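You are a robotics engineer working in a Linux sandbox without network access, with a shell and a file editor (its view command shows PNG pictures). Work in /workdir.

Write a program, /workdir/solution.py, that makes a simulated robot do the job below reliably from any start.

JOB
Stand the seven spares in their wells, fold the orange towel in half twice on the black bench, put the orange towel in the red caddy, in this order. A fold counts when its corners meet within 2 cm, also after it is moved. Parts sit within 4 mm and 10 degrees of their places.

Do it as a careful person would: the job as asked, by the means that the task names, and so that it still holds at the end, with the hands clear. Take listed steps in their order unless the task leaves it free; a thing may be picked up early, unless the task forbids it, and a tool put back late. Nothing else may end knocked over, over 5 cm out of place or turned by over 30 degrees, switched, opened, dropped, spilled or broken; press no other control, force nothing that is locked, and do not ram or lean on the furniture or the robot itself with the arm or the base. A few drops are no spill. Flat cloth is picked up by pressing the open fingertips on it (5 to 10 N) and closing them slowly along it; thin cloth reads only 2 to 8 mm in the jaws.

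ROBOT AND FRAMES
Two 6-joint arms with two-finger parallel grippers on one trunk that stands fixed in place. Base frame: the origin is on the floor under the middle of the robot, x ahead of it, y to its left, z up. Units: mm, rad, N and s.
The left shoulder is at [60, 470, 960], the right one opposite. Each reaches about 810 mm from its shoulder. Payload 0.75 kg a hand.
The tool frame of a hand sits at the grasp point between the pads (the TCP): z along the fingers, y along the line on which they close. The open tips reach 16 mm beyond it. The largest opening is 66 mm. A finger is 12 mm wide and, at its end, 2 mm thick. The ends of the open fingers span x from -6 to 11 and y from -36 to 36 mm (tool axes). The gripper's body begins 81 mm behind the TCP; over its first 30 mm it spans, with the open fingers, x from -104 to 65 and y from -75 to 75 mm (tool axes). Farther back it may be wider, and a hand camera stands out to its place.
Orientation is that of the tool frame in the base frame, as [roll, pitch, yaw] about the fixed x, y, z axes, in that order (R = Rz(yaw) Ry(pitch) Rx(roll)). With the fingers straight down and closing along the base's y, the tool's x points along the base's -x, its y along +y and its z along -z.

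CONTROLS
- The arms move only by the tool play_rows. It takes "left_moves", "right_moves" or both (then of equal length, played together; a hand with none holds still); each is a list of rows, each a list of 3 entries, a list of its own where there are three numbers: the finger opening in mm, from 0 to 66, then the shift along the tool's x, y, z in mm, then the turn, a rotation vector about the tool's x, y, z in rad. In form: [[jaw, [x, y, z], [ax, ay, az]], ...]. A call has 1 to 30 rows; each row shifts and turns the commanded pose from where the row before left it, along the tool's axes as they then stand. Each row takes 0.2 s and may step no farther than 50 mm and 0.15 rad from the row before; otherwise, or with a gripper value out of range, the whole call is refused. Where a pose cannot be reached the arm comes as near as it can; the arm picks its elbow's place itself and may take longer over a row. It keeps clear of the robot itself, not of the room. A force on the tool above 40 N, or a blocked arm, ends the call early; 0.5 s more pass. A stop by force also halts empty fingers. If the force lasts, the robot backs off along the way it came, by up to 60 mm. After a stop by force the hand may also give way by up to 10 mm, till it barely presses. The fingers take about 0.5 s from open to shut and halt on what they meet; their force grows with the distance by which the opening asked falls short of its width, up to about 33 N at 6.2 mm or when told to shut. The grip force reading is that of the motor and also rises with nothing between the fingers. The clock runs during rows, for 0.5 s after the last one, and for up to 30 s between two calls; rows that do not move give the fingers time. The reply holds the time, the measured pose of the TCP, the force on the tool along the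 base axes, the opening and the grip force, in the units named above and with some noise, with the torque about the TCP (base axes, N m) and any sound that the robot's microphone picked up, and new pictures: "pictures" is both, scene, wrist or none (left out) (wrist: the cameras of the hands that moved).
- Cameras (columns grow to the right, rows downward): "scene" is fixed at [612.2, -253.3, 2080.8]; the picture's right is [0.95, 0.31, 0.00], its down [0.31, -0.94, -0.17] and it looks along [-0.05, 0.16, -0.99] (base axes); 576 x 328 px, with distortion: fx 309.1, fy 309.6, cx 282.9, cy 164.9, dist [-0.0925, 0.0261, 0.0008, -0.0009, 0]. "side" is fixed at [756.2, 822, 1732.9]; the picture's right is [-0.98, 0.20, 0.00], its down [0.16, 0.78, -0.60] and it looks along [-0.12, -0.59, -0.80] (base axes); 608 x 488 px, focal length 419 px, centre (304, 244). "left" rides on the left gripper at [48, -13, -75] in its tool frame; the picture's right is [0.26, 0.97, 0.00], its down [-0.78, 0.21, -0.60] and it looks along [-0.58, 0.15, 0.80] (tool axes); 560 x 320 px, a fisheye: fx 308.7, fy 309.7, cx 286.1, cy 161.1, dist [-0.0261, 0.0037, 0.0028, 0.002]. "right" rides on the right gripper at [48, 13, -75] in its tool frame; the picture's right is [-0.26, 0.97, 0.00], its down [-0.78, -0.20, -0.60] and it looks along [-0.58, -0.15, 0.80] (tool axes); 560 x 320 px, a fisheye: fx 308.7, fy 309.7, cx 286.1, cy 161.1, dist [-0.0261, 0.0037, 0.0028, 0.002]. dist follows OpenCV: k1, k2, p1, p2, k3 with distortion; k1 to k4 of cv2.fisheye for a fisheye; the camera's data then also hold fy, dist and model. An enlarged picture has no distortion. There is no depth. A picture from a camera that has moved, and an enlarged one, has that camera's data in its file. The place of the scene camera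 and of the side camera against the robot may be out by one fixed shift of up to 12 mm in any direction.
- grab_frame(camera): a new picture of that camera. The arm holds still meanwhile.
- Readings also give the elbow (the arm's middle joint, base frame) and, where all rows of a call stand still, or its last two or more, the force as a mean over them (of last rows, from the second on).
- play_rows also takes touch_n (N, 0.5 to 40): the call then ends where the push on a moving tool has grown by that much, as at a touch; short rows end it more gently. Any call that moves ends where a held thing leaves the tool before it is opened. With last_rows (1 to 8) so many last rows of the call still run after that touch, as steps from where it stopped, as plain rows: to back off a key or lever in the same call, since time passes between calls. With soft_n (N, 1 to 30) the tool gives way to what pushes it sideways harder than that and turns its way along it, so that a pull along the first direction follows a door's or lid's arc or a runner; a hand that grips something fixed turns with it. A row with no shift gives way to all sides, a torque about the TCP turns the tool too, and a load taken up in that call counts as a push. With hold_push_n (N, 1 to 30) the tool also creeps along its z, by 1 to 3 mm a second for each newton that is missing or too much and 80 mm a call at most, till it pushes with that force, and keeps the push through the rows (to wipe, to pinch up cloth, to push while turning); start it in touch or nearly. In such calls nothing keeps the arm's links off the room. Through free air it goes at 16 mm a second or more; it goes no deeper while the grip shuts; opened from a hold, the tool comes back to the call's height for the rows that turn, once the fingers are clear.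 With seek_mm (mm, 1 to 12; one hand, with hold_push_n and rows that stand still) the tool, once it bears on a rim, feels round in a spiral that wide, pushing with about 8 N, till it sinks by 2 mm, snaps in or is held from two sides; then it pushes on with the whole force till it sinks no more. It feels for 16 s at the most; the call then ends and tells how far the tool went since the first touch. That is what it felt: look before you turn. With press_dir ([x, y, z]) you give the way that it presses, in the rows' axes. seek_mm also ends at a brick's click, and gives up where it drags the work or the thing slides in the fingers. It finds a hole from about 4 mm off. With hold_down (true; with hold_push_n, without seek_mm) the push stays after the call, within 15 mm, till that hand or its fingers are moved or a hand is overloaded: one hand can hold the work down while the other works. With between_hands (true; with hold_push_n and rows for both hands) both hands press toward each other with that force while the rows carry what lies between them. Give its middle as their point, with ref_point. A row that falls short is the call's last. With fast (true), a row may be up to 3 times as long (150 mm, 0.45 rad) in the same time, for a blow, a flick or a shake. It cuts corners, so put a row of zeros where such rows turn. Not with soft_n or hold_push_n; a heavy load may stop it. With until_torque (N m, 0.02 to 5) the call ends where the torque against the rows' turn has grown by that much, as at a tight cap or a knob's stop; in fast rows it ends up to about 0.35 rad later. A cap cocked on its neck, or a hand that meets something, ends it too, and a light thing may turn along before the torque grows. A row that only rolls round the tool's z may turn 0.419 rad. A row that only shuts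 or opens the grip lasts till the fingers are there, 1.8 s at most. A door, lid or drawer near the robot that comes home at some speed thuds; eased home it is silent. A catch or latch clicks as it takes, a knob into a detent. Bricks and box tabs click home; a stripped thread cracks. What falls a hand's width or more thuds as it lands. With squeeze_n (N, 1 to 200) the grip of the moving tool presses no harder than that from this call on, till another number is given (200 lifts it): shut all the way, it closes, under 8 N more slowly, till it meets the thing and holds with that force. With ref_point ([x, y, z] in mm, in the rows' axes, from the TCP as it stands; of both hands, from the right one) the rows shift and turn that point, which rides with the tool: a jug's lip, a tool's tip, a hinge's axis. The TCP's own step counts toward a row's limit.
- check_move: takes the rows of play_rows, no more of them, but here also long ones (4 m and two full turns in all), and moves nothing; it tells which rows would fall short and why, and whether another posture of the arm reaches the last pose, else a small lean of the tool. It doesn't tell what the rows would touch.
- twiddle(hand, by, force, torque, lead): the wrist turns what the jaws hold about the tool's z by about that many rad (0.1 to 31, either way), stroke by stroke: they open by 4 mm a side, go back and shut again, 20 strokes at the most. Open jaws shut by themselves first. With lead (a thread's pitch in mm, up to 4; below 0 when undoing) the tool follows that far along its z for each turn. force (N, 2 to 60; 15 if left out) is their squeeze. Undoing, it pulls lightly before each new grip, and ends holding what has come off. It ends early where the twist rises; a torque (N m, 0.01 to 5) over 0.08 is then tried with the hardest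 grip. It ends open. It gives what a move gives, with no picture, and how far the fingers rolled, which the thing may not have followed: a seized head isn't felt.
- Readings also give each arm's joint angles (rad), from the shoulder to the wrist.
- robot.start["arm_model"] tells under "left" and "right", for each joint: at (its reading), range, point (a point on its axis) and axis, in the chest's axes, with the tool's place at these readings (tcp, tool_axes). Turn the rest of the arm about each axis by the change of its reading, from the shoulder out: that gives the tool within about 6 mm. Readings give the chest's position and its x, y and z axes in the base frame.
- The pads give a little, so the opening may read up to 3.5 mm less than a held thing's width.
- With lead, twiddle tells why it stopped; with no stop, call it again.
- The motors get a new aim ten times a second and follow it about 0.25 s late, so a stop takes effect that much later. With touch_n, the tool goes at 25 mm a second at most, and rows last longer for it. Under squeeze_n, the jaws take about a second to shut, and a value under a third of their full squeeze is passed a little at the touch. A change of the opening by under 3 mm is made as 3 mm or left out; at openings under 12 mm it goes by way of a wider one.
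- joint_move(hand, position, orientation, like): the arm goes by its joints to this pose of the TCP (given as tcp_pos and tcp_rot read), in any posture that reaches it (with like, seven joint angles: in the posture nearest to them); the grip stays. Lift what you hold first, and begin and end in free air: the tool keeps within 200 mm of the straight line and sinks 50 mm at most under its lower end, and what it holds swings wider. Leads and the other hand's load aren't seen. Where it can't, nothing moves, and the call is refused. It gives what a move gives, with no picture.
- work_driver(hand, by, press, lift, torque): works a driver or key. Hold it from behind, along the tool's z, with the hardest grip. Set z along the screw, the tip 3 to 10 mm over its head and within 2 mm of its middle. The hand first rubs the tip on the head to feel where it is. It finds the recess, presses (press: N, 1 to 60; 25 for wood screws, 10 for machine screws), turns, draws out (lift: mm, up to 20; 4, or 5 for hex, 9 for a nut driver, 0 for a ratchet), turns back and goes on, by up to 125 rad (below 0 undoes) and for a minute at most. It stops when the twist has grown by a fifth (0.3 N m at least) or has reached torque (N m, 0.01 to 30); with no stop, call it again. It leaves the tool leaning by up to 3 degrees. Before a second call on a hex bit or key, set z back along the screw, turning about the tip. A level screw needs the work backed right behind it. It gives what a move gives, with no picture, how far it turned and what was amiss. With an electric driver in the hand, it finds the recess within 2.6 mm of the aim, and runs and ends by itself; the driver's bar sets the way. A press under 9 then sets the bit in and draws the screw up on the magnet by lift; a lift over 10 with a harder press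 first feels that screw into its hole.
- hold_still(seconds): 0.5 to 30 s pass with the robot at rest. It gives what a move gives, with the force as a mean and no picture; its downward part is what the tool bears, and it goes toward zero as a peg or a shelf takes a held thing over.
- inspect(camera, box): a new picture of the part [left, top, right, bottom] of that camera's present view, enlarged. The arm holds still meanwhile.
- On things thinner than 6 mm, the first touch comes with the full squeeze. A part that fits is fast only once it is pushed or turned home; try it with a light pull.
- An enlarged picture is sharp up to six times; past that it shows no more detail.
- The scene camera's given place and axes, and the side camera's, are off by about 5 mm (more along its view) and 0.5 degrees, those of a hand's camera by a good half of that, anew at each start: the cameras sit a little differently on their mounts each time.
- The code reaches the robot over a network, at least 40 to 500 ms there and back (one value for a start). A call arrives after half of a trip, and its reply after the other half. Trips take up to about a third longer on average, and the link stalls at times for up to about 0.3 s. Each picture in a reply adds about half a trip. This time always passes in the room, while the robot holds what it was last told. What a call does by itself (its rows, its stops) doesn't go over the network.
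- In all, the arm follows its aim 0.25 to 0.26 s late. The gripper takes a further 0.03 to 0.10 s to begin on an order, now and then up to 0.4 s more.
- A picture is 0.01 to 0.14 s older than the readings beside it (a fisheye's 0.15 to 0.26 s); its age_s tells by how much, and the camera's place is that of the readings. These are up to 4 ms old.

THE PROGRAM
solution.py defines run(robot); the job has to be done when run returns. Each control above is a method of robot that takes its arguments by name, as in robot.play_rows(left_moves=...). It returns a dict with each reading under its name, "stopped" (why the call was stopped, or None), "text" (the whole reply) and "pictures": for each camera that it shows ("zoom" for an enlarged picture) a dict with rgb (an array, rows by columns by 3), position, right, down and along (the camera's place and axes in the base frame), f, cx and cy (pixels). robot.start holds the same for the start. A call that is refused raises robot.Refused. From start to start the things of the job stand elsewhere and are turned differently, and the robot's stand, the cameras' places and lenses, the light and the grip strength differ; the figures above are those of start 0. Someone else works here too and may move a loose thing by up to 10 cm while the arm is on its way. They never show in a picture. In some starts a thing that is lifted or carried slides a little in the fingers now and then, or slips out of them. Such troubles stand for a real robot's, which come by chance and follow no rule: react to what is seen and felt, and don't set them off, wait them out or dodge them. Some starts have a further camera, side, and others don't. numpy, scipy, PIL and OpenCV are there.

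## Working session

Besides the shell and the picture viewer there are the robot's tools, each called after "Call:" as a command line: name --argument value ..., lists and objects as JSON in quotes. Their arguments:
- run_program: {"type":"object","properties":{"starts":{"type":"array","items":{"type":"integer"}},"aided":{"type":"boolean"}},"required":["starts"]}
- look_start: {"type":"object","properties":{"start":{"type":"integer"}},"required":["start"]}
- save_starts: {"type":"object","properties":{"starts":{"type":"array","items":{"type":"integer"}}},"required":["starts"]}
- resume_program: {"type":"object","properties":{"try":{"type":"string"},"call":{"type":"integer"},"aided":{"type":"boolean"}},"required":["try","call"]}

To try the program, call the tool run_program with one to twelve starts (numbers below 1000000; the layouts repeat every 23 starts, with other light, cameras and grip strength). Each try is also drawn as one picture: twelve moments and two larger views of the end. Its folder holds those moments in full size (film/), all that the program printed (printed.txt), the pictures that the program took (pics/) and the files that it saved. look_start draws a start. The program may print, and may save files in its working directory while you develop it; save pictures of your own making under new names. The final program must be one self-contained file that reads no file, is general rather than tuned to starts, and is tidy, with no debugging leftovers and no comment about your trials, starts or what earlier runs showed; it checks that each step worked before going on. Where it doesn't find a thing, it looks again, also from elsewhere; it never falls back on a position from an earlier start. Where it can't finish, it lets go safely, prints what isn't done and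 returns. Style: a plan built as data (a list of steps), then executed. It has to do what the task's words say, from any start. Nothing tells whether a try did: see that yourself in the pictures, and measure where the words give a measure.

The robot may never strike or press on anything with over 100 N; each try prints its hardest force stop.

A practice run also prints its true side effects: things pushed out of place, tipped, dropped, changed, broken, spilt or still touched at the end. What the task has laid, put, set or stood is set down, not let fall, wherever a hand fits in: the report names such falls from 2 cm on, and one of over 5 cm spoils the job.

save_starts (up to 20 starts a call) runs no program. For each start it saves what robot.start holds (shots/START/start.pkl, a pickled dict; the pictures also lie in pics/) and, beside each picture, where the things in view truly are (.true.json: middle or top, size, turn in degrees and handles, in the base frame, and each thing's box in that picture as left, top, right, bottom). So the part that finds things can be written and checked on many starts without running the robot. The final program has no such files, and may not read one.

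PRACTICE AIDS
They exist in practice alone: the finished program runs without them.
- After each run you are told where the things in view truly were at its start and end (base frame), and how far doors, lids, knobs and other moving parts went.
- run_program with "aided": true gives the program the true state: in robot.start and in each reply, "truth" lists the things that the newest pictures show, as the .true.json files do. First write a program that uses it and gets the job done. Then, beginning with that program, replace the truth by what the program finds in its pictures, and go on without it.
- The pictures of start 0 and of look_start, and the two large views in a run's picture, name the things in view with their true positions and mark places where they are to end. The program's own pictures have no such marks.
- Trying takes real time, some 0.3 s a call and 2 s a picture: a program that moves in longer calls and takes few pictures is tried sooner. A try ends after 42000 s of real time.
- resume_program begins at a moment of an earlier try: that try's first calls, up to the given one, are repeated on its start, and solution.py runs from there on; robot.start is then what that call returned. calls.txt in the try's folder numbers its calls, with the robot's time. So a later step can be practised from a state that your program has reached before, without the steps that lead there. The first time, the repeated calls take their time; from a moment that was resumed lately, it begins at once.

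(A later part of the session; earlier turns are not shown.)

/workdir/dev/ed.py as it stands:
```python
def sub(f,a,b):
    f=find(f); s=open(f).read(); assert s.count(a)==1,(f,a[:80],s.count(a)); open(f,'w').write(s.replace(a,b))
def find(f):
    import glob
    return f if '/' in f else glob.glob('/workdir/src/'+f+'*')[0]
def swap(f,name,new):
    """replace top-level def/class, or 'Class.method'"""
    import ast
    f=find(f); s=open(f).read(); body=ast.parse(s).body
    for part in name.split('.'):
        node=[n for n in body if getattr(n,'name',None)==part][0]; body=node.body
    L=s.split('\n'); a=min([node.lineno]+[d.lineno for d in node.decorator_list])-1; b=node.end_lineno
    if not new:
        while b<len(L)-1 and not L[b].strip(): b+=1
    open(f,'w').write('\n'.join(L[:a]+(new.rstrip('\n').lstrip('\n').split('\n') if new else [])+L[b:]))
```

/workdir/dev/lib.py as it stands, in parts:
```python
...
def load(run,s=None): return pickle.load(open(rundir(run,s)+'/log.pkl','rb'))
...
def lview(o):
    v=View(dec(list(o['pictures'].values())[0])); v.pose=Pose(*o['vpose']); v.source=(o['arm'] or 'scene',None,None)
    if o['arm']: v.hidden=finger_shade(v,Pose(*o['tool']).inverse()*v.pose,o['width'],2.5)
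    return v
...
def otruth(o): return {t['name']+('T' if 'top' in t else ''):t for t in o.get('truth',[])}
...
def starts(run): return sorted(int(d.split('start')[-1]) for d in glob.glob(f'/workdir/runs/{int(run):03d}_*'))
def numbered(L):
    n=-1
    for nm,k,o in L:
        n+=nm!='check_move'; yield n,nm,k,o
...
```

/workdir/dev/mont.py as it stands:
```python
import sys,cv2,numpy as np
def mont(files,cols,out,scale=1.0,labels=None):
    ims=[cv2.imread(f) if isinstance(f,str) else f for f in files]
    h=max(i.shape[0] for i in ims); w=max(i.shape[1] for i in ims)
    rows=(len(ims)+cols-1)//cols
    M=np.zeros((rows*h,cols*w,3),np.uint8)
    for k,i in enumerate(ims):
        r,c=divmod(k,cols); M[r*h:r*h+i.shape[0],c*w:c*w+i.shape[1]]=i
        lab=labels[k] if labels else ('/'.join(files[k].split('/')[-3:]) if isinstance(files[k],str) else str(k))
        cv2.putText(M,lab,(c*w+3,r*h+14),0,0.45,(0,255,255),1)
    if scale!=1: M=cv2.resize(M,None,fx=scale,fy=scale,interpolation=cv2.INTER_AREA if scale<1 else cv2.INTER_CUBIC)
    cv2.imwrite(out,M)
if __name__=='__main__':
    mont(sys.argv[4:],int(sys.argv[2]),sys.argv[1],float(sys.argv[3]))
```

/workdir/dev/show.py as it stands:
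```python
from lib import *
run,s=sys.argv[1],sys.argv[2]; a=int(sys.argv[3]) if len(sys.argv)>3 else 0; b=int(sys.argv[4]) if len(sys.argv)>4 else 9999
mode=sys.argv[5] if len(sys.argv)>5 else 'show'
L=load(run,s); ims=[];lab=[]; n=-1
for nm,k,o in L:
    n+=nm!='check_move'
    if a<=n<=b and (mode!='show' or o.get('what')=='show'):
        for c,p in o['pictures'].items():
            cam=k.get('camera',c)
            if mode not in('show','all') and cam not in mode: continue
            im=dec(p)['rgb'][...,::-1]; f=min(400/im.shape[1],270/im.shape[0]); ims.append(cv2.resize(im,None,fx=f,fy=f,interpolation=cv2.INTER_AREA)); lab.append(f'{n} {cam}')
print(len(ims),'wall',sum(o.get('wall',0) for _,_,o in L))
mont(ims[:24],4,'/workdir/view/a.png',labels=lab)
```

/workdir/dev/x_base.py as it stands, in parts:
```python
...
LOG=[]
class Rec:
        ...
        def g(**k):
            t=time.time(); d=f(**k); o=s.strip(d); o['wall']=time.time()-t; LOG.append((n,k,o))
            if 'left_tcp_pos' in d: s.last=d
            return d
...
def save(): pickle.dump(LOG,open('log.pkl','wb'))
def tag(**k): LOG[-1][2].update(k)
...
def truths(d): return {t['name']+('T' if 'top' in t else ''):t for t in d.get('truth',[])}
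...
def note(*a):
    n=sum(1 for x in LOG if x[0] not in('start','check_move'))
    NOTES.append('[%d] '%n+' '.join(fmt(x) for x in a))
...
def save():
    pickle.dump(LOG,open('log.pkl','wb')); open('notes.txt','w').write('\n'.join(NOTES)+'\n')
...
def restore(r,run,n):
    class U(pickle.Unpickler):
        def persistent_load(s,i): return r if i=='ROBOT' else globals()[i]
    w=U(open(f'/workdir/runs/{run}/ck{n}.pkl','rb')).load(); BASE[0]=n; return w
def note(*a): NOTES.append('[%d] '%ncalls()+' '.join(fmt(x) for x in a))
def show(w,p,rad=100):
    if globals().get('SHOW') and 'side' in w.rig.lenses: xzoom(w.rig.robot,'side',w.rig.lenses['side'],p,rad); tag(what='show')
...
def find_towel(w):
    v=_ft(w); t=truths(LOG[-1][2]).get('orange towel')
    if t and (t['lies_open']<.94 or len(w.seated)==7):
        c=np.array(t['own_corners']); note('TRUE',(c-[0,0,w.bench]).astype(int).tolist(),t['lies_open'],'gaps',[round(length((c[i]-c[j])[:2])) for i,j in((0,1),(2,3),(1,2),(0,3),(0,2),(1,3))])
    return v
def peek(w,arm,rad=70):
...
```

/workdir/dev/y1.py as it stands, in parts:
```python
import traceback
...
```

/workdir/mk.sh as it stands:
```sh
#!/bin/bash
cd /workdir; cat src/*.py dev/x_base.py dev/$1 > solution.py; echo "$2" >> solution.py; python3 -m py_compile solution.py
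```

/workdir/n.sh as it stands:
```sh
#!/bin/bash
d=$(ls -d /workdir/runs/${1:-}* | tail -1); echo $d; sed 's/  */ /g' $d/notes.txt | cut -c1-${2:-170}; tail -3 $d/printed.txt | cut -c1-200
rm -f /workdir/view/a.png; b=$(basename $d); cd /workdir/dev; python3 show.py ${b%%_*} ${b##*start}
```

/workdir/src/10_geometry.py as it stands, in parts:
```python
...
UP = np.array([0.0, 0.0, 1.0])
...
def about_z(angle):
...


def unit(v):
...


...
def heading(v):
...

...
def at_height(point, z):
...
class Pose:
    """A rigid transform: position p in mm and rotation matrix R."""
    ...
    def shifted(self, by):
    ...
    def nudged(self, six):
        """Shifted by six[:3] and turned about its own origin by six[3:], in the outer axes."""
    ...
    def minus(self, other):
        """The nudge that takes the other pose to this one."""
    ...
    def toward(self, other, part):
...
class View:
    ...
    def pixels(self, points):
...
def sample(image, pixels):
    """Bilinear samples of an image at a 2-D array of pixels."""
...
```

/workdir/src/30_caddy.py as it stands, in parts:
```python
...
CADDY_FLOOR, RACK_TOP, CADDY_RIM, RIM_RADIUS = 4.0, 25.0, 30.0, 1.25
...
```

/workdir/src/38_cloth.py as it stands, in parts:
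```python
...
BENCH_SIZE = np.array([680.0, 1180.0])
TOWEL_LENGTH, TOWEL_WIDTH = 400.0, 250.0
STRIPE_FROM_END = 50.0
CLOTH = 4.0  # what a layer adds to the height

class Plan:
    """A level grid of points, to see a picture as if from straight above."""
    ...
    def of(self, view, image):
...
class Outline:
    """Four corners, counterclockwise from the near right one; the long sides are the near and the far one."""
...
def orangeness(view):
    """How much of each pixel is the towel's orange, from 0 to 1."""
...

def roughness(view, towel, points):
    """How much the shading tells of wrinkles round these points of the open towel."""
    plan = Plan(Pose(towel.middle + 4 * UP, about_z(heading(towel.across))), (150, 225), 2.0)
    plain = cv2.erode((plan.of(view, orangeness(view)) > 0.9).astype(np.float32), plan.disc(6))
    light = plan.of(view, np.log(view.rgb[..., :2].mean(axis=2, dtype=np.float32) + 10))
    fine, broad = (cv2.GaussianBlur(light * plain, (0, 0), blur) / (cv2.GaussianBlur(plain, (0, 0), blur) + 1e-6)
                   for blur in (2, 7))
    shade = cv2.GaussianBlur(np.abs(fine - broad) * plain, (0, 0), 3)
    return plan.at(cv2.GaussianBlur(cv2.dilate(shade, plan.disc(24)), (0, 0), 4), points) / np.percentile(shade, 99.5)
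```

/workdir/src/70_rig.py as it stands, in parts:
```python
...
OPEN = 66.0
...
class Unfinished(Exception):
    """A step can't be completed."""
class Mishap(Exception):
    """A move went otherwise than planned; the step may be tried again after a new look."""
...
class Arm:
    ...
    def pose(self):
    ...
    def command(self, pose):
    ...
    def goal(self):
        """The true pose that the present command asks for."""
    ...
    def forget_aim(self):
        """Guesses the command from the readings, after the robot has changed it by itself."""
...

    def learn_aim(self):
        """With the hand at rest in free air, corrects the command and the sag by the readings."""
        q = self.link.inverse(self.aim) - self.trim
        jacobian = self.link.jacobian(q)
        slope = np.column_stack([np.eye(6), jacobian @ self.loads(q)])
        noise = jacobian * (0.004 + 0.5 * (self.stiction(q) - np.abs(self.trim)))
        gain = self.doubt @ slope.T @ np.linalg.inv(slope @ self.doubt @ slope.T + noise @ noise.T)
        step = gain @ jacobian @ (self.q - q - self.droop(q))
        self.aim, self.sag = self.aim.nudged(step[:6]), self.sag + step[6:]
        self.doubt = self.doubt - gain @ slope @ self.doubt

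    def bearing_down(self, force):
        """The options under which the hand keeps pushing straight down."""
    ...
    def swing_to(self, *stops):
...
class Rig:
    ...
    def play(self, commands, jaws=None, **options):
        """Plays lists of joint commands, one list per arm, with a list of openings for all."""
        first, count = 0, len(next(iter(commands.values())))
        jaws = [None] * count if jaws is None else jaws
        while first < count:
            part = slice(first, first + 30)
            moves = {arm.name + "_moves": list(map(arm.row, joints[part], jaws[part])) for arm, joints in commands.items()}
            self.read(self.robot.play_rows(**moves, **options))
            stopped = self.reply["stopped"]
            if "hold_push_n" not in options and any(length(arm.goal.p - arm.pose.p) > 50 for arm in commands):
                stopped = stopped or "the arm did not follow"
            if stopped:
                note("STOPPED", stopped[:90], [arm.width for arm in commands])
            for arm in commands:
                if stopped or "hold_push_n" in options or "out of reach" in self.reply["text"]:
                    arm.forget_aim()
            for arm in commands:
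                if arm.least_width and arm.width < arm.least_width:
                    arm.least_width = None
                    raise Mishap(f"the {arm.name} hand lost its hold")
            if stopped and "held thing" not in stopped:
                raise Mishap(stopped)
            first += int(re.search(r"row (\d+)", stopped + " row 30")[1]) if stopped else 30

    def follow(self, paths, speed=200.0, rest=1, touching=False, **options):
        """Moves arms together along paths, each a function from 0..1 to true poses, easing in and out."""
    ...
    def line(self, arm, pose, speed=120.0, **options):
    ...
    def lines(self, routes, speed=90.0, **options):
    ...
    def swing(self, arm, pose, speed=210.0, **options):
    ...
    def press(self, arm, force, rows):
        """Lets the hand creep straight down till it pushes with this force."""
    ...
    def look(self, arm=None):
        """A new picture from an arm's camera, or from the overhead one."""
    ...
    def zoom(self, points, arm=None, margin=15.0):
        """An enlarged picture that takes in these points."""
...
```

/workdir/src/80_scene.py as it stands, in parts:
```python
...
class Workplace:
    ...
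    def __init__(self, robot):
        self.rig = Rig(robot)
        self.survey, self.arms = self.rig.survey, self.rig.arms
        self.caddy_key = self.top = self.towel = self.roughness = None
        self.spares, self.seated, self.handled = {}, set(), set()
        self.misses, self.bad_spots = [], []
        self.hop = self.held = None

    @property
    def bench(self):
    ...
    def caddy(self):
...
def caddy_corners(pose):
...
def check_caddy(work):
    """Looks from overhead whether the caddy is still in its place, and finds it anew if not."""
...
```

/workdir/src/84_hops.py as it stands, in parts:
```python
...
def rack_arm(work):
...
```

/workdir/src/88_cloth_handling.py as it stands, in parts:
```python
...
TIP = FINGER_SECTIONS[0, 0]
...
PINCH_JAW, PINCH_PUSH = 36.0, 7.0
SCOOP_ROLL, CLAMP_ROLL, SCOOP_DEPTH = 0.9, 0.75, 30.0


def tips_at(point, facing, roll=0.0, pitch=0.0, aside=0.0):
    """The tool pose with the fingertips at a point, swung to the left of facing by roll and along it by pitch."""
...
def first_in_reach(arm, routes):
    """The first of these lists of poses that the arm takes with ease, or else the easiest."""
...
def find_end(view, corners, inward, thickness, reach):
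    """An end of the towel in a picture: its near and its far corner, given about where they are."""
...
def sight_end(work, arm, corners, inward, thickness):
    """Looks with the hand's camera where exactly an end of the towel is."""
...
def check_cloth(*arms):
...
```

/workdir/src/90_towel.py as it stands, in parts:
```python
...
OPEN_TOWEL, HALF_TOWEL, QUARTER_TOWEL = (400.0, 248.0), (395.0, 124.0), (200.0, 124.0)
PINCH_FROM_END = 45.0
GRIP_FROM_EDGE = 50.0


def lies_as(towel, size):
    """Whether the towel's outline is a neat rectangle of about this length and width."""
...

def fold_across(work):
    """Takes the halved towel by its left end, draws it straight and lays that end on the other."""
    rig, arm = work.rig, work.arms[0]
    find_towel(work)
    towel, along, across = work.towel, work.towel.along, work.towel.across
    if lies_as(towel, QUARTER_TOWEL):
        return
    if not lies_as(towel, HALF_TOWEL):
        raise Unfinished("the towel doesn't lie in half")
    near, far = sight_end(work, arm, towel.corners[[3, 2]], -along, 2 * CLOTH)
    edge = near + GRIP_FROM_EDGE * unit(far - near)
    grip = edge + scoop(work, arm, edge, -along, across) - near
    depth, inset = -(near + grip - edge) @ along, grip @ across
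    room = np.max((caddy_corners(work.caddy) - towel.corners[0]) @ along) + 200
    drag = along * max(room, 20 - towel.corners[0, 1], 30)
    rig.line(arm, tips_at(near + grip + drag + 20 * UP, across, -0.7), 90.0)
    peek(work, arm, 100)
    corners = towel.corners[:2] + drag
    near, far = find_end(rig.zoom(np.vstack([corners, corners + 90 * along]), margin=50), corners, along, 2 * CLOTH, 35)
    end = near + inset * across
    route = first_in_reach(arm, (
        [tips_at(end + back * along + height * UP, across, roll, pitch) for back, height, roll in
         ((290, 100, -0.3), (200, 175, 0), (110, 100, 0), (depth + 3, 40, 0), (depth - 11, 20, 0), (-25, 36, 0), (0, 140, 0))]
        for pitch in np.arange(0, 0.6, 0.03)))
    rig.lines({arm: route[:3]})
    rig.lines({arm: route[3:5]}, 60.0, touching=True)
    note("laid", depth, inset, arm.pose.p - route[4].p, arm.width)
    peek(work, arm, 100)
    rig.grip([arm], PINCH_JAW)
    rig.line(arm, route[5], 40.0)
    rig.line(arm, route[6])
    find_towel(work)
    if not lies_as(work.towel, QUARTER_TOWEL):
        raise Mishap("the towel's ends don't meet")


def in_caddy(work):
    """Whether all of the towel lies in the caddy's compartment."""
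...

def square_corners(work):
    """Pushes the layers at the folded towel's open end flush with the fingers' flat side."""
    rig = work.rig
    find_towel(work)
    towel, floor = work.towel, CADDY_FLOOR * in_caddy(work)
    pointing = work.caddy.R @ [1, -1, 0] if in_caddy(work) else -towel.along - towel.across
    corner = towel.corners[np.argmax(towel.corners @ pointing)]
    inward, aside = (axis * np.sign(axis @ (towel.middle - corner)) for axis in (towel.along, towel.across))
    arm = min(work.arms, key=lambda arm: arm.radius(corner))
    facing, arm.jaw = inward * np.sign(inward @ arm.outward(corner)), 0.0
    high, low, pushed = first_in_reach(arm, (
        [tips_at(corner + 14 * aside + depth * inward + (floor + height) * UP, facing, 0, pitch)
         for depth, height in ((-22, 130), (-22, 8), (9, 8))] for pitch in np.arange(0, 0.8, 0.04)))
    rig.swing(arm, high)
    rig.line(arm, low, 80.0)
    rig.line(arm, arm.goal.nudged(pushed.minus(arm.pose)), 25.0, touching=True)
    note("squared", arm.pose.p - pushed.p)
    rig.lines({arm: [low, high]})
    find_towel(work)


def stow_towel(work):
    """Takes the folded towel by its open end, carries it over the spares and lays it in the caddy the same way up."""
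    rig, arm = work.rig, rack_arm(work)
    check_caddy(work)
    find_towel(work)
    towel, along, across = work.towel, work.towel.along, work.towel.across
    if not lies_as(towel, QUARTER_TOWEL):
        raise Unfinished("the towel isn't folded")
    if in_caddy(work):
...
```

View /workdir/view/a.png

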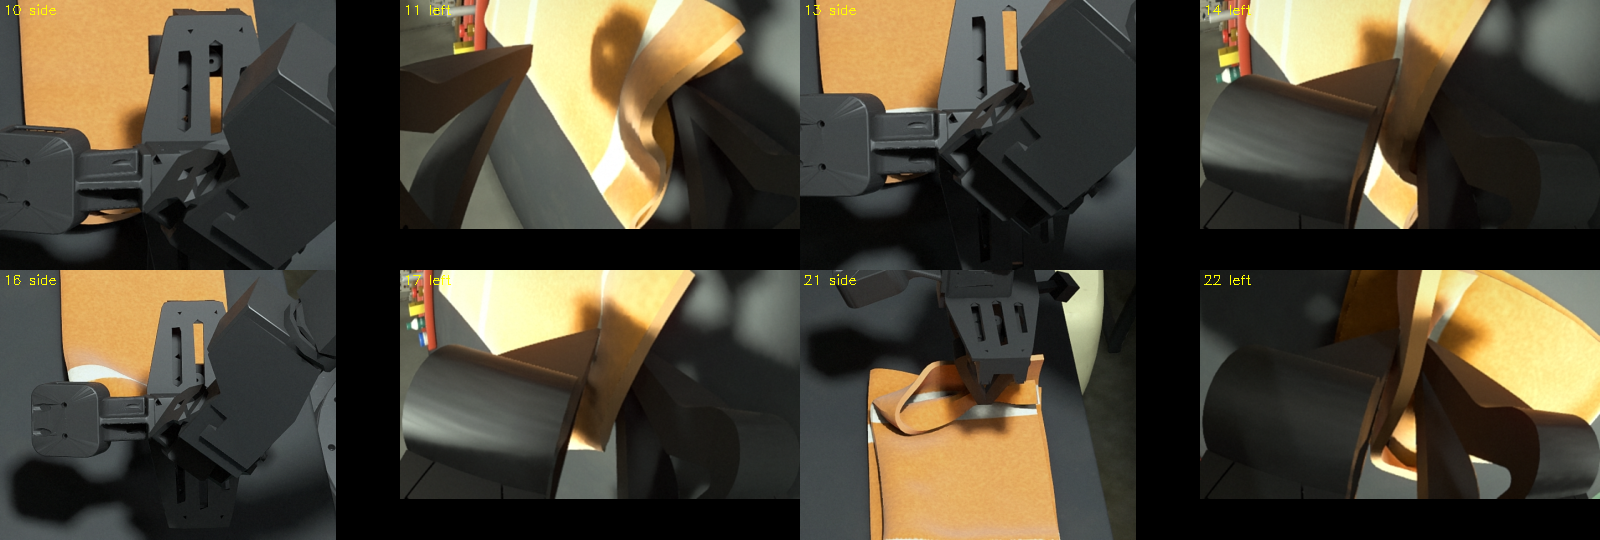

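```bash
cd /workdir/dev && cat > y2.py <<'EOF'
import traceback
def tc(w,p=None):
    w.rig.zoom(w.towel.middle,margin=230); t=truths(LOG[-1][2])['orange towel']; return np.array(t['own_corners'])-[0,0,w.bench]
def slide(w,arm,inset,roll,push,speed,wig=0,depth=28,diag=0):
    rig=w.rig; c0=tc(w); along,across=w.towel.along,w.towel.across
    k=2+int(c0[3]@along>c0[2]@along); edge=at_height(c0[k],w.bench)+across*inset; inward=-along; facing=across
    side=np.sign(np.cross(facing,inward)[2]); arm.jaw=OPEN
    lf=lambda d,h,s=0: tips_at(edge+d*inward+h*UP+s*across,facing,side*roll,0,-side*34)
    if arm.pose.p[2]>w.bench+150: rig.swing(arm,lf(-15,150))
    rig.line(arm,lf(-15,14,diag)); rig.line(arm,arm.goal.nudged(lf(-15,4,diag).minus(arm.pose)),40.,touching=True)
    rig.press(arm,push,6); z=arm.pose.p[2]; g=arm.goal; mv=at_height(lf(depth,0).p-arm.pose.p,0)
    if wig: rig.lines({arm:[g.shifted(mv*(i+1)/6+across*wig*(-1)**i*(i<5)) for i in range(6)]},speed,touching=True,**arm.bearing_down(push))
    else: rig.line(arm,g.shifted(mv),speed,touching=True,**arm.bearing_down(push))
    dz=arm.pose.p[2]-z; got=(arm.pose([0,-side*34,16.5])-edge)@inward; F=arm.force
    c1=tc(w); rig.look(arm); tag(what='show')
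    note('trial',inset,roll,push,speed,wig,diag,'dz',dz,'depth',got,'bottom',(c1-c0)[2],'top',(c1-c0)[3],F)
    rig.line(arm,arm.goal.shifted(-inward*(depth+20)),60.,touching=True); rig.line(arm,lf(-25,20))
def run(robot):
    r=Rec(robot)
    try:
        w=restore(r,'033_start57',511); L,R=w.arms
        for a in [(50,1.12,3,60),(50,1.12,3,200),(50,1.12,3,60,8),(50,1.12,6,60),(50,.9,6,60),(50,1.12,3,60,0,28,45),(25,1.12,3,60),(75,1.12,3,60)]: slide(w,L,*a)
    except Exception: note(traceback.format_exc()); print(traceback.format_exc()[-600:])
    finally: save()
EOF
cd ..; ./mk.sh y2.py
```

```text
(no output)
```

Call:
resume_program --try "033_start57" --call 511 --aided true

```text
start 57: the program ran to its end; ended at 864 s after 73 calls; force stops 0; side effects: none; picture: runs/035_start57/film.png
truly, at the start (base frame, mm): grease pot middle [566.0, 523.0, 763.0], turned 147.0 degrees; small descaler bottle middle [474.0, 415.0, 781.0], turned -117.0 degrees; yellow thermostat carton middle [655.0, 282.0, 774.0], turned -20.0 degrees; drain valve middle [536.0, 438.0, 767.0], turned -95.0 degrees; anode rod middle [433.0, 334.0, 787.0], turned -82.0 degrees; sealant stick middle [549.0, 342.0, 775.0], turned 52.0 degrees; blue lamp carton middle [484.0, 287.0, 766.0], turned 25.0 degrees; orange towel middle [526.0, 26.0, 743.0], its own corners [[421.0, -187.0, 742.0], [672.0, -158.0, 744.0], [625.0, 237.0, 742.0], [383.0, 210.0, 742.0]], 97% lying open; black bench top [651.0, 5.0, 739.0], turned -88.0 degrees; red caddy top [527.0, -395.0, 743.0], turned -88.0 degrees
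truly, at the end (base frame, mm): grease pot middle [663.0, -243.0, 767.0], turned 43.0 degrees; small descaler bottle middle [609.0, -245.0, 785.0], turned 170.0 degrees; yellow thermostat carton middle [562.0, -246.0, 778.0], turned -88.0 degrees; drain valve middle [515.0, -247.0, 771.0], turned -179.0 degrees; anode rod middle [470.0, -248.0, 791.0], turned -156.0 degrees; sealant stick middle [427.0, -250.0, 779.0], turned -21.0 degrees; blue lamp carton middle [383.0, -251.0, 770.0], turned 1.0 degrees; orange towel middle [414.0, 34.0, 746.0], its own corners [[360.0, -165.0, 747.0], [362.0, -165.0, 742.0], [360.0, 230.0, 742.0], [353.0, 231.0, 745.0]], 50% lying open; black bench top [651.0, 5.0, 739.0], turned -88.0 degrees; red caddy top [527.0, -394.0, 743.0], turned -88.0 degrees
```

```bash
cd /workdir && ./n.sh
```

```text
/workdir/runs/035_start57
[519] trial 50 1.12 3 60 0 0 dz 1.06 depth 25.77 bottom [ 6. -5. 3.] top [ 3. -4. 14.] [-1.4 0.8 2.8]
[528] trial 50 1.12 3 200 0 0 dz 0.17 depth 29.73 bottom [ 3. -4. 8.] top [ 2. -4. 19.] [-2.7 1.5 0.8]
[537] trial 50 1.12 3 60 8 0 dz -0.05 depth 22.13 bottom [ 6. -1. 2.] top [ 5. -1. 6.] [-1.2 6.4 5.1]
[546] trial 50 1.12 6 60 0 0 dz 0.50 depth 25.41 bottom [ 2. -2. 3.] top [ 0. -2. 10.] [-6.2 6.2 9. ]
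[555] trial 50 0.90 6 60 0 0 dz 2.90 depth 29.18 bottom [ 2. -7. 6.] top [ 1. -4. 23.] [-2.1 1.5 1.3]
[564] trial 50 1.12 3 60 0 45 dz 0.43 depth 20.26 bottom [ 0. 0. -1.] top [ 0. 0. -1.] [2.1 5.3 4.2]
[573] trial 25 1.12 3 60 0 0 dz 0.15 depth 27.11 bottom [-4. -4. 11.] top [-4. -3. 13.] [-4.4 3.3 5.2]
[582] trial 75 1.12 3 60 0 0 dz 0.20 depth 26.39 bottom [0. 0. 0.] top [0. 0. 0.] [-1.9 1.7 2.2]
8 wall 122.34842848777771
```

View /workdir/view/a.png

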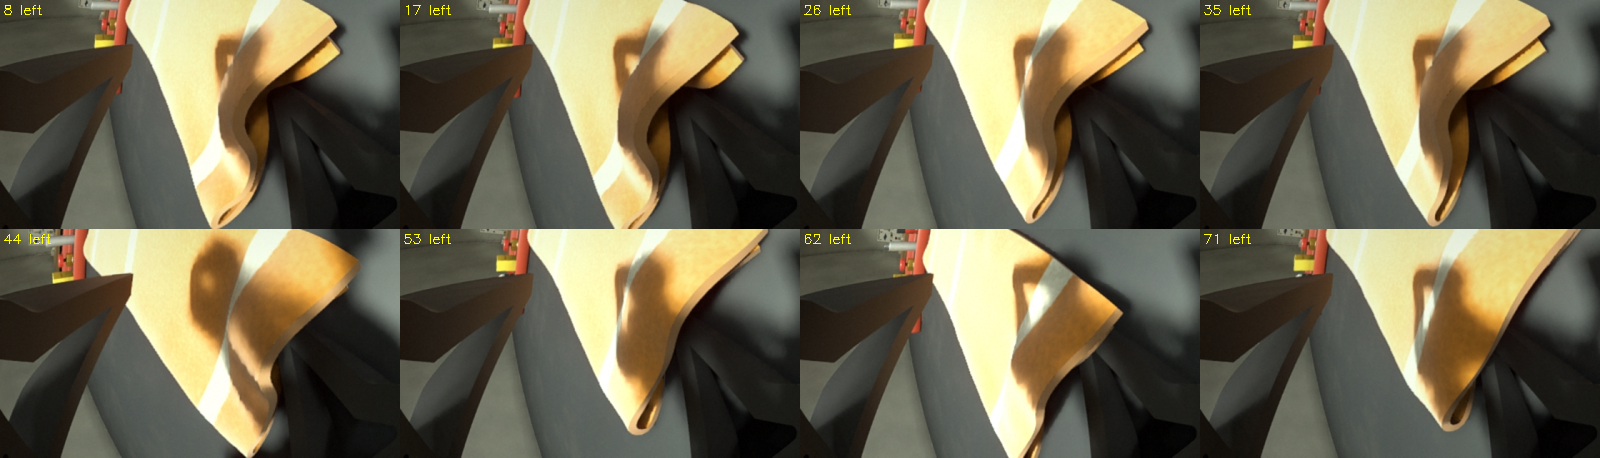

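```bash
cd /workdir/dev && cat > e.py <<'EOF'
from ed import *
sub('88','''SCOOP_ROLL, CLAMP_ROLL, SCOOP_DEPTH = 0.9, 0.75, 30.0
''','''SCOOP_ROLL, CLAMP_ROLL = 0.95, 0.8
GRIP_DEPTH, GRIP_INSET = 30.0, 45.0  # how far from a folded towel's end and from its open side the fingertips clamp it
''')
swap('88','scoop','''
def scoop(work, arm, near, far, inward):
    """Slips a finger under the rounded fold at an end of the towel, slides it along that end and clamps all layers."""
    rig, facing, arm.jaw = work.rig, work.towel.across, OPEN
    side, grip = np.sign(np.cross(facing, inward)[2]), near + GRIP_INSET * unit(far - near)
    stops = [far - 7 * facing + depth * inward + height * UP for depth, height in ((-15, 150), (-15, 14), (-15, 3), (14, 0))]
    high, low, down, entered, under, clamp = first_in_reach(arm, (
        [tips_at(stop, facing, side * SCOOP_ROLL, pitch, -side * (OPEN / 2 + 1)) for stop in (*stops, grip + 26 * inward)]
        + [tips_at(grip + GRIP_DEPTH * inward + 12 * UP, facing, side * CLAMP_ROLL, pitch, -side * 3)]
        for pitch in np.arange(0, 0.5, 0.05)))
    rig.swing(arm, high)
    rig.line(arm, low)
    rig.line(arm, arm.goal.nudged(down.minus(arm.pose)), 40.0, touching=True)
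    rig.press(arm, 2, 6)
    note("scoop down", arm.pose.p - down.p)
    rig.lines({arm: [arm.goal.shifted(at_height(stop.p - arm.pose.p, 0)) for stop in (entered, under)]}, 50.0,
              touching=True, **arm.bearing_down(2))
    note("scoop in", arm.pose.p - under.p)
    peek(work, arm)
    start, parts = arm.goal, np.minimum(np.arange(1, 11) / 8, 1)
    rig.play({arm: [arm.command(start.toward(clamp, min(1.1 * part, 1))) for part in parts]}, list(OPEN * (1 - parts)),
             squeeze_n=200)
    note("clamped", arm.pose.p - clamp.p, arm.width)
    peek(work, arm)
    check_cloth(arm)
    return at_height(arm.pose(TIP * UP) - near, 0)
''')
sub('90','''GRIP_FROM_EDGE = 50.0
''','')
sub('90','''    edge = near + GRIP_FROM_EDGE * unit(far - near)
    grip = edge + scoop(work, arm, edge, -along, across) - near
    depth, inset = -(near + grip - edge) @ along, grip @ across
''','''    grip = scoop(work, arm, near, far, -along)
    depth, inset = -grip @ along, grip @ across
''')
sub('90','''    edge = near + GRIP_FROM_EDGE * unit(far - near)
    scoop(work, arm, edge, along, across)
''','''    edge = near + GRIP_INSET * across
    scoop(work, arm, near, far, along)
''')
sub('90','(depth + 3, 40, 0), (depth - 11, 20, 0)','(depth + 10, 40, 0), (depth - 4, 20, 0)')
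EOF
python3 e.py; cd ..; ./mk.sh y1.py "RESUME=('033_start57',511,12); UPTO=13; SHOW=1; TRIES=1"
```

```text
(no output)
```

Call:
resume_program --try "033_start57" --call 511 --aided true

```text
start 57: the program ran to its end; ended at 813 s after 28 calls; force stops 0; side effects: none; picture: runs/036_start57/film.png
truly, at the start (base frame, mm): grease pot middle [566.0, 523.0, 763.0], turned 147.0 degrees; small descaler bottle middle [474.0, 415.0, 781.0], turned -117.0 degrees; yellow thermostat carton middle [655.0, 282.0, 774.0], turned -20.0 degrees; drain valve middle [536.0, 438.0, 767.0], turned -95.0 degrees; anode rod middle [433.0, 334.0, 787.0], turned -82.0 degrees; sealant stick middle [549.0, 342.0, 775.0], turned 52.0 degrees; blue lamp carton middle [484.0, 287.0, 766.0], turned 25.0 degrees; orange towel middle [526.0, 26.0, 743.0], its own corners [[421.0, -187.0, 742.0], [672.0, -158.0, 744.0], [625.0, 237.0, 742.0], [383.0, 210.0, 742.0]], 97% lying open; black bench top [651.0, 5.0, 739.0], turned -88.0 degrees; red caddy top [527.0, -395.0, 743.0], turned -88.0 degrees
truly, at the end (base frame, mm): grease pot middle [663.0, -243.0, 767.0], turned 43.0 degrees; small descaler bottle middle [609.0, -245.0, 785.0], turned 170.0 degrees; yellow thermostat carton middle [562.0, -246.0, 778.0], turned -88.0 degrees; drain valve middle [515.0, -247.0, 771.0], turned -179.0 degrees; anode rod middle [470.0, -248.0, 791.0], turned -156.0 degrees; sealant stick middle [427.0, -250.0, 779.0], turned -21.0 degrees; blue lamp carton middle [383.0, -251.0, 770.0], turned 1.0 degrees; orange towel middle [388.0, 102.0, 751.0], its own corners [[326.0, 14.0, 747.0], [328.0, 13.0, 741.0], [322.0, 16.0, 759.0], [320.0, 4.0, 754.0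]], 27% lying open; black bench top [651.0, 5.0, 739.0], turned -88.0 degrees; red caddy top [527.0, -394.0, 743.0], turned -88.0 degrees
```

```bash
cd /workdir && ./n.sh
```

```text
/workdir/runs/036_start57
[511] STEP fold the towel in half across
[513] towel [ 359.8 -164.9 489.5 -162.1 485.5 240.3 352.5 236.9] 402.13 [129.8 133.1] 120.00
[513] TRUE ((360 -165 7) (362 -165 2) (357 231 2) (352 232 7)) 0.51 gaps (2 5 396 397 396 397)
[515] end left [355.8 237.3 492.3 235.9] [ 3.3 0.4 6.8 -4.3]
[515] reach left 0 0.05
[519] scoop down [ 0.7 0.6 -3.5]
[520] scoop in [14. 7.1 -0.5]
[521] true ((360 -165 7) (362 -165 2) (353 230 3) (350 229 8)) 0.50 gaps (2 3 395 394 395 394)
[523] clamped [-10.4 -6.9 -4.8] 7.10
[524] true ((360 -165 7) (362 -165 2) (350 223 24) (343 218 31)) 0.49 gaps (2 9 388 383 388 383)
[527] true ((327 12 7) (328 11 2) (337 397 32) (329 391 40)) 0.49 gaps (1 10 386 379 385 380)
[529] end scene [332.1 12.2 463.1 8.8] [-25.1 -7.8 -23.8 -14. ]
[529] reach left 0 0.05
[531] laid 40.25 33.83 [2.2 1.2 3.6] 7.10
[532] true ((327 14 7) (328 13 2) (325 51 51) (319 45 52)) 0.26 gaps (1 8 38 32 37 33)
[539] towel [324.1 4.8 464.4 8.9 467.8 193.3 335.8 204.1] 191.98 [140. 132.2] 124.00
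[539] TRUE ((326 14 7) (328 13 1) (322 16 19) (320 4 14)) 0.27 gaps (2 12 7 12 4 12)
[539] CHECKPOINT 539 105s
8 wall 104.85875725746155
```

View /workdir/view/a.png

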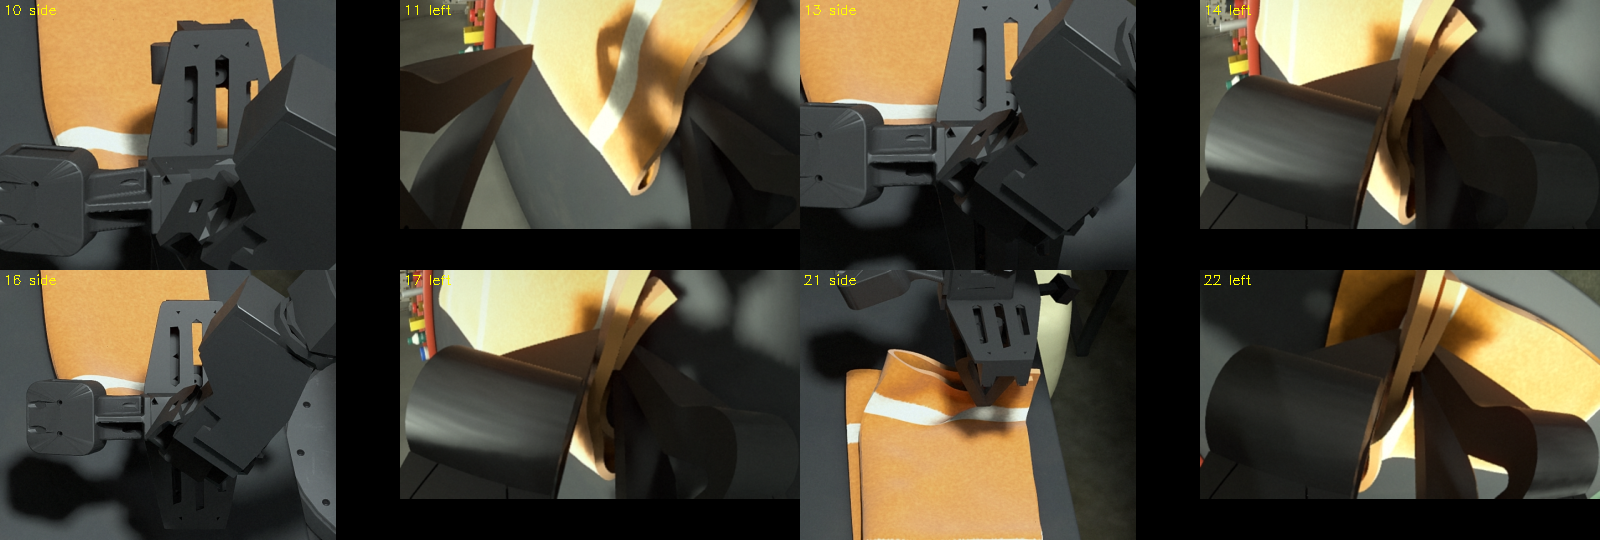

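```bash
cd /workdir/dev && cat > e.py <<'EOF'
from ed import *
sub('70','''    def learn_aim(self):
''','''    def forget_depth(self, way):
        """Guesses from the readings how far the robot has moved the command along this way in order to press."""
        self.aim = self.aim.shifted(way * ((self.pose.p - self.goal.p) @ way))
        self.doubt[:3, :3] += np.outer(way, way) * 8 ** 2 + np.eye(3)

    def learn_aim(self):
''')
sub('70','''                if stopped or "hold_push_n" in options or "out of reach" in self.reply["text"]:
                    arm.forget_aim()
''','''                if stopped or "out of reach" in self.reply["text"]:
                    arm.forget_aim()
                elif "hold_push_n" in options:
                    arm.forget_depth(arm.aim.R @ options.get("press_dir", UP))
''')
sub('88','''    rig.lines({arm: [arm.goal.shifted(at_height(stop.p - arm.pose.p, 0)) for stop in (entered, under)]}, 50.0,
              touching=True, **arm.bearing_down(2))
''','''    rig.line(arm, arm.goal.shifted(at_height(entered.p - arm.pose.p, 0)), 50.0, touching=True, **arm.bearing_down(2))
    note("entered", arm.pose.p - entered.p)
    rig.line(arm, under.shifted(UP * 3), 60.0, touching=True)
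''')
sub('88','(-15, 3), (14, 0))','(-15, 3), (18, 0))')
sub('38','''def roughness(''','''def layer_ends(view, corner, inward, aside, thickness):
    """How far inward from a corner the cloth begins, and how far its top layer does, going by that layer's stripe."""
    depths = np.arange(-30, 100, 0.5)
    grid = corner + depths[:, None] * inward + np.arange(10, 34, 2)[:, None, None] * aside
    low, top = (np.median(sample(orangeness(view), view.pixels(grid + UP * thickness * part)), axis=0) for part in (0.6, 1.2))
    begins = depths[np.argmin(np.cumsum(low - 0.5)[depths < 30])]
    stripe = np.convolve(0.5 - top, np.ones(2 * int(STRIPE_WIDTH)), "same") * (depths > begins + 25)
    near_peak = np.maximum(stripe - 0.8 * stripe.max(), 0) + 1e-9
    return float(begins), float(np.average(depths, weights=near_peak)) - STRIPE_FROM_END


def roughness(''')
sub('38','STRIPE_FROM_END = 50.0','STRIPE_FROM_END, STRIPE_WIDTH = 50.0, 20.0')
EOF
python3 e.py; cat > t.py <<'EOF'
from lib import *
for run,s in((33,57),(34,57),(36,57)):
  L=load(run,s)
  for n,nm,k,o in numbered(L):
    if o.get('what') in('towel','end'):
        v=lview(o); c=o['corners']; t=otruth(o).get('orange towel')
        if not t: continue
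        T=np.array(t['own_corners'])
        if o['what']=='towel': O=Outline(c); inward,aside=O.along,O.across
        else: aside=unit(c[1]-c[0]); inward=np.cross(UP,aside); inward*=np.sign(inward@(t['centre']-c[0]))
        th=4*round(1/t['lies_open'])
        print(run,n,o['what'],v.source[0],th,np.array(layer_ends(v,c[0],inward,aside,th)),((T-c[0])@inward).round(0))
EOF
python3 t.py; cat t22.py | head -30
```

```text
33 3 towel scene 4 [ 0.  12.3] [  1.   4. 402. 399.]
33 5 end left 4 [-2.   -8.33] [403. 403.   5.   4.]
33 8 end right 4 [5.5 8. ] [ -3.  -1. 397. 396.]
33 26 towel scene 8 [ 0.5  12.29] [  0.   0. 396. 398.]
33 28 towel scene 8 [ 0.   12.37] [  1.   0. 397. 398.]
33 30 end left 8 [-2.   -6.93] [402. 402.   6.   5.]
33 38 end scene 8 [-0.5 26.7] [ 15.  -2. 396. 407.]
33 46 towel scene 16 [-0.5  12.87] [15. -1. 20. -1.]
33 48 towel scene 16 [-0.5  12.63] [15. -2. 19. -2.]
33 55 towel scene 16 [-1.   11.93] [15. -2. 19.  2.]
33 58 towel scene 16 [-1.   11.75] [15. -2. 19.  2.]
33 60 end right 16 [-2.   14.01] [15. -2. 19.  2.]
33 73 towel scene 16 [ -8.   -15.25] [ 73. 117. 101.  73.]
34 2 towel scene 8 [ 0.   12.39] [  1.   1. 397. 398.]
34 4 end left 8 [-2.   -6.72] [402. 402.   6.   5.]
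34 18 end scene 8 [-0.5  16.31] [  4.  -2. 376. 390.]
34 28 towel scene 16 [ 2.   11.21] [25. 19. 17. -1.]
36 2 towel scene 8 [-0.5  11.77] [ -0.  -0. 396. 397.]
36 4 end left 8 [-2.   -6.64] [402. 402.   6.   5.]
36 18 end scene 8 [ 1.   11.79] [ -0.  -1. 385. 379.]
36 28 towel scene 16 [0.   4.72] [ 9.  8. 11. -1.]
from lib import *
import time,types
def fake(s):
    st,T=shot(s); w=Workplace(types.SimpleNamespace(start=st)); c=tcaddy(T); w.caddy_key=w.survey.new_landmark(c)
    w.top=Outline.rectangle(c*Pose([136,359,0]),BENCH_SIZE); w.towel=Outline.around(np.array(T['orange towel']['corners']),c.R[:,0]); w.roughness=lambda p:0
    w.arms=[a for a in w.rig.arms if w.top.depth(a.link.shoulder)>-700]
    w.spares={n:tspare(T,n) for n in SPARES}; return w,T
if __name__=='__main__':
  for s in map(int,sys.argv[1:]) if sys.argv[1:] else range(23):
    w,T=fake(s); out=''; t=time.time()
    for n in SPARES:
        out+=' | '+n[:3]
        for i in range(4):
            h=next_hop(w,n)
            if not h: out+=' NONE'; w.spares[n]=seat_of(w.caddy,n); break
            out+=' %s%d:%.0f'%(h.arm.name[0],round(np.degrees(np.arccos(-h.grasp.R[2,2]))),h.cost); w.spares[n]=h.goal
            if length(h.goal.p-seat_of(w.caddy,n).p)<1: break
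    print(s,'%.0fs'%(time.time()-t),out)
```

```bash
cd /workdir/dev && cat > t.py <<'EOF'
from lib import *
ims=[]
for run in (29,30):
 for s in starts(run):
  L=load(run,s)
  for n,nm,k,o in numbered(L):
    if o.get('what')=='towel' and 'orange towel' in otruth(o):
        v=lview(o); O=Outline(o['corners']); c=O.corners
        a=layer_ends(v,c[0],O.along,O.across,4); b=layer_ends(v,c[3],-O.along,O.across,4)
        print(s,round(a[1]-a[0]+50),round(b[1]-b[0]+50),end=' | ')
        ims.append(Plan(Pose(O.middle,about_z(heading(O.across))),(150,225),2.5).of(v,v.rgb)[...,::-1].copy()); break
mont(ims,10,'/workdir/view/a.png')
EOF
python3 t.py
```

```text
2 62 45 | 5 63 44 | 7 63 43 | 8 63 43 | 9 63 44 | 12 62 45 | 13 63 42 | 14 62 43 | 2 62 45 | 5 63 44 | 8 63 44 | 9 63 44 | 46 62 43 | 49 62 43 | 50 35 35 | 52 63 44 | 56 62 43 | 57 62 45 | 61 63 45 | 
```

View /workdir/view/a.png

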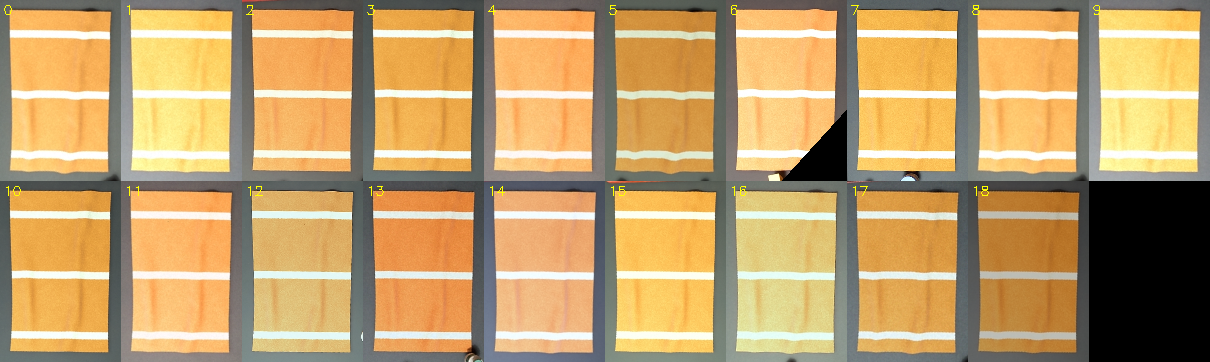

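```bash
cd /workdir/dev && cat > e.py <<'EOF'
from ed import *
swap('38','layer_ends','''
def border_and_stripe(view, corner, inward, aside, thickness):
    """How far inward from a corner of the outline the cloth begins, and how far the top layer's first stripe lies."""
    depths = np.arange(-30, 120, 0.5)
    grid = corner + depths[:, None] * inward + np.arange(14, 38, 2)[:, None, None] * aside
    orange = np.median(sample(orangeness(view), view.pixels(grid + UP * 0.6 * thickness)), axis=0)
    pale = np.median(sample(view.rgb[..., 2], view.pixels(grid + UP * 1.2 * thickness)), axis=0)
    border = depths[np.argmin(np.cumsum(orange - 0.5)[depths < 30])]
    band = -ndimage.gaussian_filter1d(pale, 18, order=2) * (np.abs(depths - border - 65) < 35)
    return float(border), float(depths[np.argmax(band)])
''')
sub('38','''TOWEL_LENGTH, TOWEL_WIDTH = 400.0, 250.0
STRIPE_FROM_END, STRIPE_WIDTH = 50.0, 20.0
''','')
sub('80','''        self.hop = self.held = None
''','''        self.hop = self.held = None
        self.hem = self.lower_end = None  # from the top layer's end to its stripe; where the lower layers end
''')
swap('90','fold_across','''
def fold_across(work):
    """Takes the halved towel by its left end, draws it straight and lays that end on the other."""
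    rig, arm, view = work.rig, work.arms[0], find_towel(work)
    towel, along, across = work.towel, work.towel.along, work.towel.across
    if lies_as(towel, QUARTER_TOWEL):
        return
    if not lies_as(towel, HALF_TOWEL):
        raise Unfinished("the towel doesn't lie in half")
    work.hem = np.ptp(border_and_stripe(view, towel.corners[3], -along, across, 2 * CLOTH))
    near, far = sight_end(work, arm, towel.corners[[3, 2]], -along, 2 * CLOTH)
    grip = scoop(work, arm, near, far, -along)
    depth, inset = -grip @ along, grip @ across + 4
    room = np.max((caddy_corners(work.caddy) - towel.corners[0]) @ along) + 210
    drag = along * max(room, 20 - towel.corners[0, 1], 30)
    rig.line(arm, tips_at(near + grip + drag + 8 * across + 20 * UP, across, -0.7), 90.0)
    corners = towel.corners[:2] + drag
    near, far = find_end(rig.zoom(np.vstack([corners, corners + 90 * along]), margin=50), corners, along, 2 * CLOTH, 40)
    work.lower_end, end = near, near + inset * across
    route = first_in_reach(arm, (
        [tips_at(end + back * along + height * UP, across, roll, pitch) for back, height, roll in
         ((290, 100, -0.3), (200, 175, 0), (110, 100, 0), (depth + 10, 40, 0), (depth - 4, 20, 0), (-25, 36, 0), (0, 140, 0))]
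        for pitch in np.arange(0, 0.6, 0.03)))
    rig.lines({arm: route[:3]})
    rig.lines({arm: route[3:5]}, 60.0, touching=True)
    note("laid", depth, inset, arm.pose.p - route[4].p, arm.width)
    peek(work, arm, 100)
    rig.grip([arm], PINCH_JAW)
    rig.line(arm, route[5], 40.0)
    rig.line(arm, route[6])
    find_towel(work)
    if not lies_as(work.towel, QUARTER_TOWEL):
        raise Mishap("the towel's ends don't meet")
''')
swap('90','square_corners','''
def open_corner(work):
    """The corner of the folded towel's outline at which its four corners meet, and the ways along and across from there."""
    towel = work.towel
    pointing = work.caddy.R @ [-1, 1, 0] if in_caddy(work) else -towel.along - towel.across
    corner = towel.corners[np.argmax(towel.corners @ pointing)] + UP * CADDY_FLOOR * in_caddy(work)
    return corner, *(axis * np.sign(axis @ (towel.middle - corner)) for axis in (towel.along, towel.across))


def stagger(work):
    """Looks by how much layers stand out beyond others at the folded towel's open end."""
    view = find_towel(work)
    corner, inward, aside = open_corner(work)
    border, stripe = border_and_stripe(view, corner, inward, aside, 4 * CLOTH)
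    lower = border if in_caddy(work) else (work.lower_end - corner) @ inward
    note("stagger", stripe - work.hem - border, lower - border)
    return max(stripe - work.hem, lower) - border


def square_corners(work):
    """Pushes layers that stand out at the folded towel's open end flush with the others."""
    for _ in range(3):
        excess = stagger(work)
        if excess < 7:
            return
        corner, inward, aside = open_corner(work)
        arm, corners = rack_arm(work), np.array([corner, corner + aside * work.towel.widths.mean()])
        nudge_end(work, arm, sight_end(work, arm, corners, inward, 4 * CLOTH)[0] + 16 * aside, inward, min(excess + 2, 25))
    if stagger(work) > 17:
        raise Mishap("the towel's corners don't meet")
''')
open(find('88'),'a').write('''def nudge_end(work, arm, edge, inward, depth):
    """Pushes the towel's edge in by this much with the flat side of the shut fingers."""
    rig, arm.jaw = work.rig, 0.0
    high, low, pushed = first_in_reach(arm, (
        [tips_at(edge + ahead * inward + height * UP, inward, 0, pitch) for ahead, height in ((-20, 130), (-20, 5), (depth - 5, 5))]
        for pitch in np.arange(0.1, 0.8, 0.04)))
    rig.swing(arm, high)
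    rig.line(arm, low, 80.0)
    rig.line(arm, arm.goal.nudged(pushed.minus(arm.pose)), 25.0, rest=2, touching=True)
    note("squared", depth, arm.pose.p - pushed.p)
    peek(work, arm)
    rig.lines({arm: [low, high]})


''')
swap('90','stow_towel','''
def stowing_route(work, arm):
    """Poses that bring the hanging towel over the caddy, lay it down toward the robot and draw the fingers off it."""
    ahead, facing, end = work.caddy.R[:, 0], -work.caddy.R[:, 1], work.caddy([-55, -22, CADDY_FLOOR])
    return first_in_reach(arm, (
        [tips_at(end + x * ahead + height * UP, facing, min(roll, most)) for x, height, most in
         ((125, 305, 0.5), (135, 200, 0.5), (150, 155, 0.5), (100, 95, 0.6), (30, 35, 1), (0, 14, 1), (-48, 30, 0.4), (-48, 130, 0))]
        for roll in np.arange(CLAMP_ROLL, 0, -0.05)))


def stow_towel(work):
    """Takes the folded towel by its open end, carries it over the spares and lays it in the caddy the same way up."""
    rig, arm = work.rig, rack_arm(work)
    check_caddy(work)
    find_towel(work)
    towel, along, across = work.towel, work.towel.along, work.towel.across
    if not lies_as(towel, QUARTER_TOWEL):
        raise Unfinished("the towel isn't folded")
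    if in_caddy(work):
        return
    route = stowing_route(work, arm)
    near, far = sight_end(work, arm, towel.corners[:2], along, 4 * CLOTH)
    grip = near + scoop(work, arm, near, far, along)
    rig.lines({arm: [tips_at(grip + ahead * along + height * UP, across, roll) for ahead, height, roll in
                     ((10, 30, 0.7), (80, 150, 0.5), (80, 215, 0.5))]}, 70.0)
    rig.follow({arm: arm.swing_to(tips_at(grip + 30 * along + 310 * UP, across, 0.5), route[0])}, 110.0)
    show(work, arm.pose.p - UP * 90, 160)
    rig.lines({arm: route[1:4]}, 70.0)
    rig.lines({arm: route[4:6]}, 70.0, touching=True)
    peek(work, arm, 170)
    rig.grip([arm], 44.0)
    rig.line(arm, route[6], 50.0)
    rig.line(arm, route[7])
    find_towel(work)
    if not (in_caddy(work) and lies_as(work.towel, QUARTER_TOWEL)):
        raise Mishap("the towel doesn't lie folded in the caddy")
''')
EOF
python3 e.py; grep -n "TOWEL_LENGTH\|TOWEL_WIDTH" ../src/*; sed -i "s/^    v=_ft(w); t=truths/    v=_ft(w); globals().get('SHOW')==2 and tag(what='show'); t=truths/" x_base.py; cd ..; ./mk.sh y1.py "RESUME=('033_start57',511,12); SHOW=2; TRIES=1"
```

```text
(no output)
```

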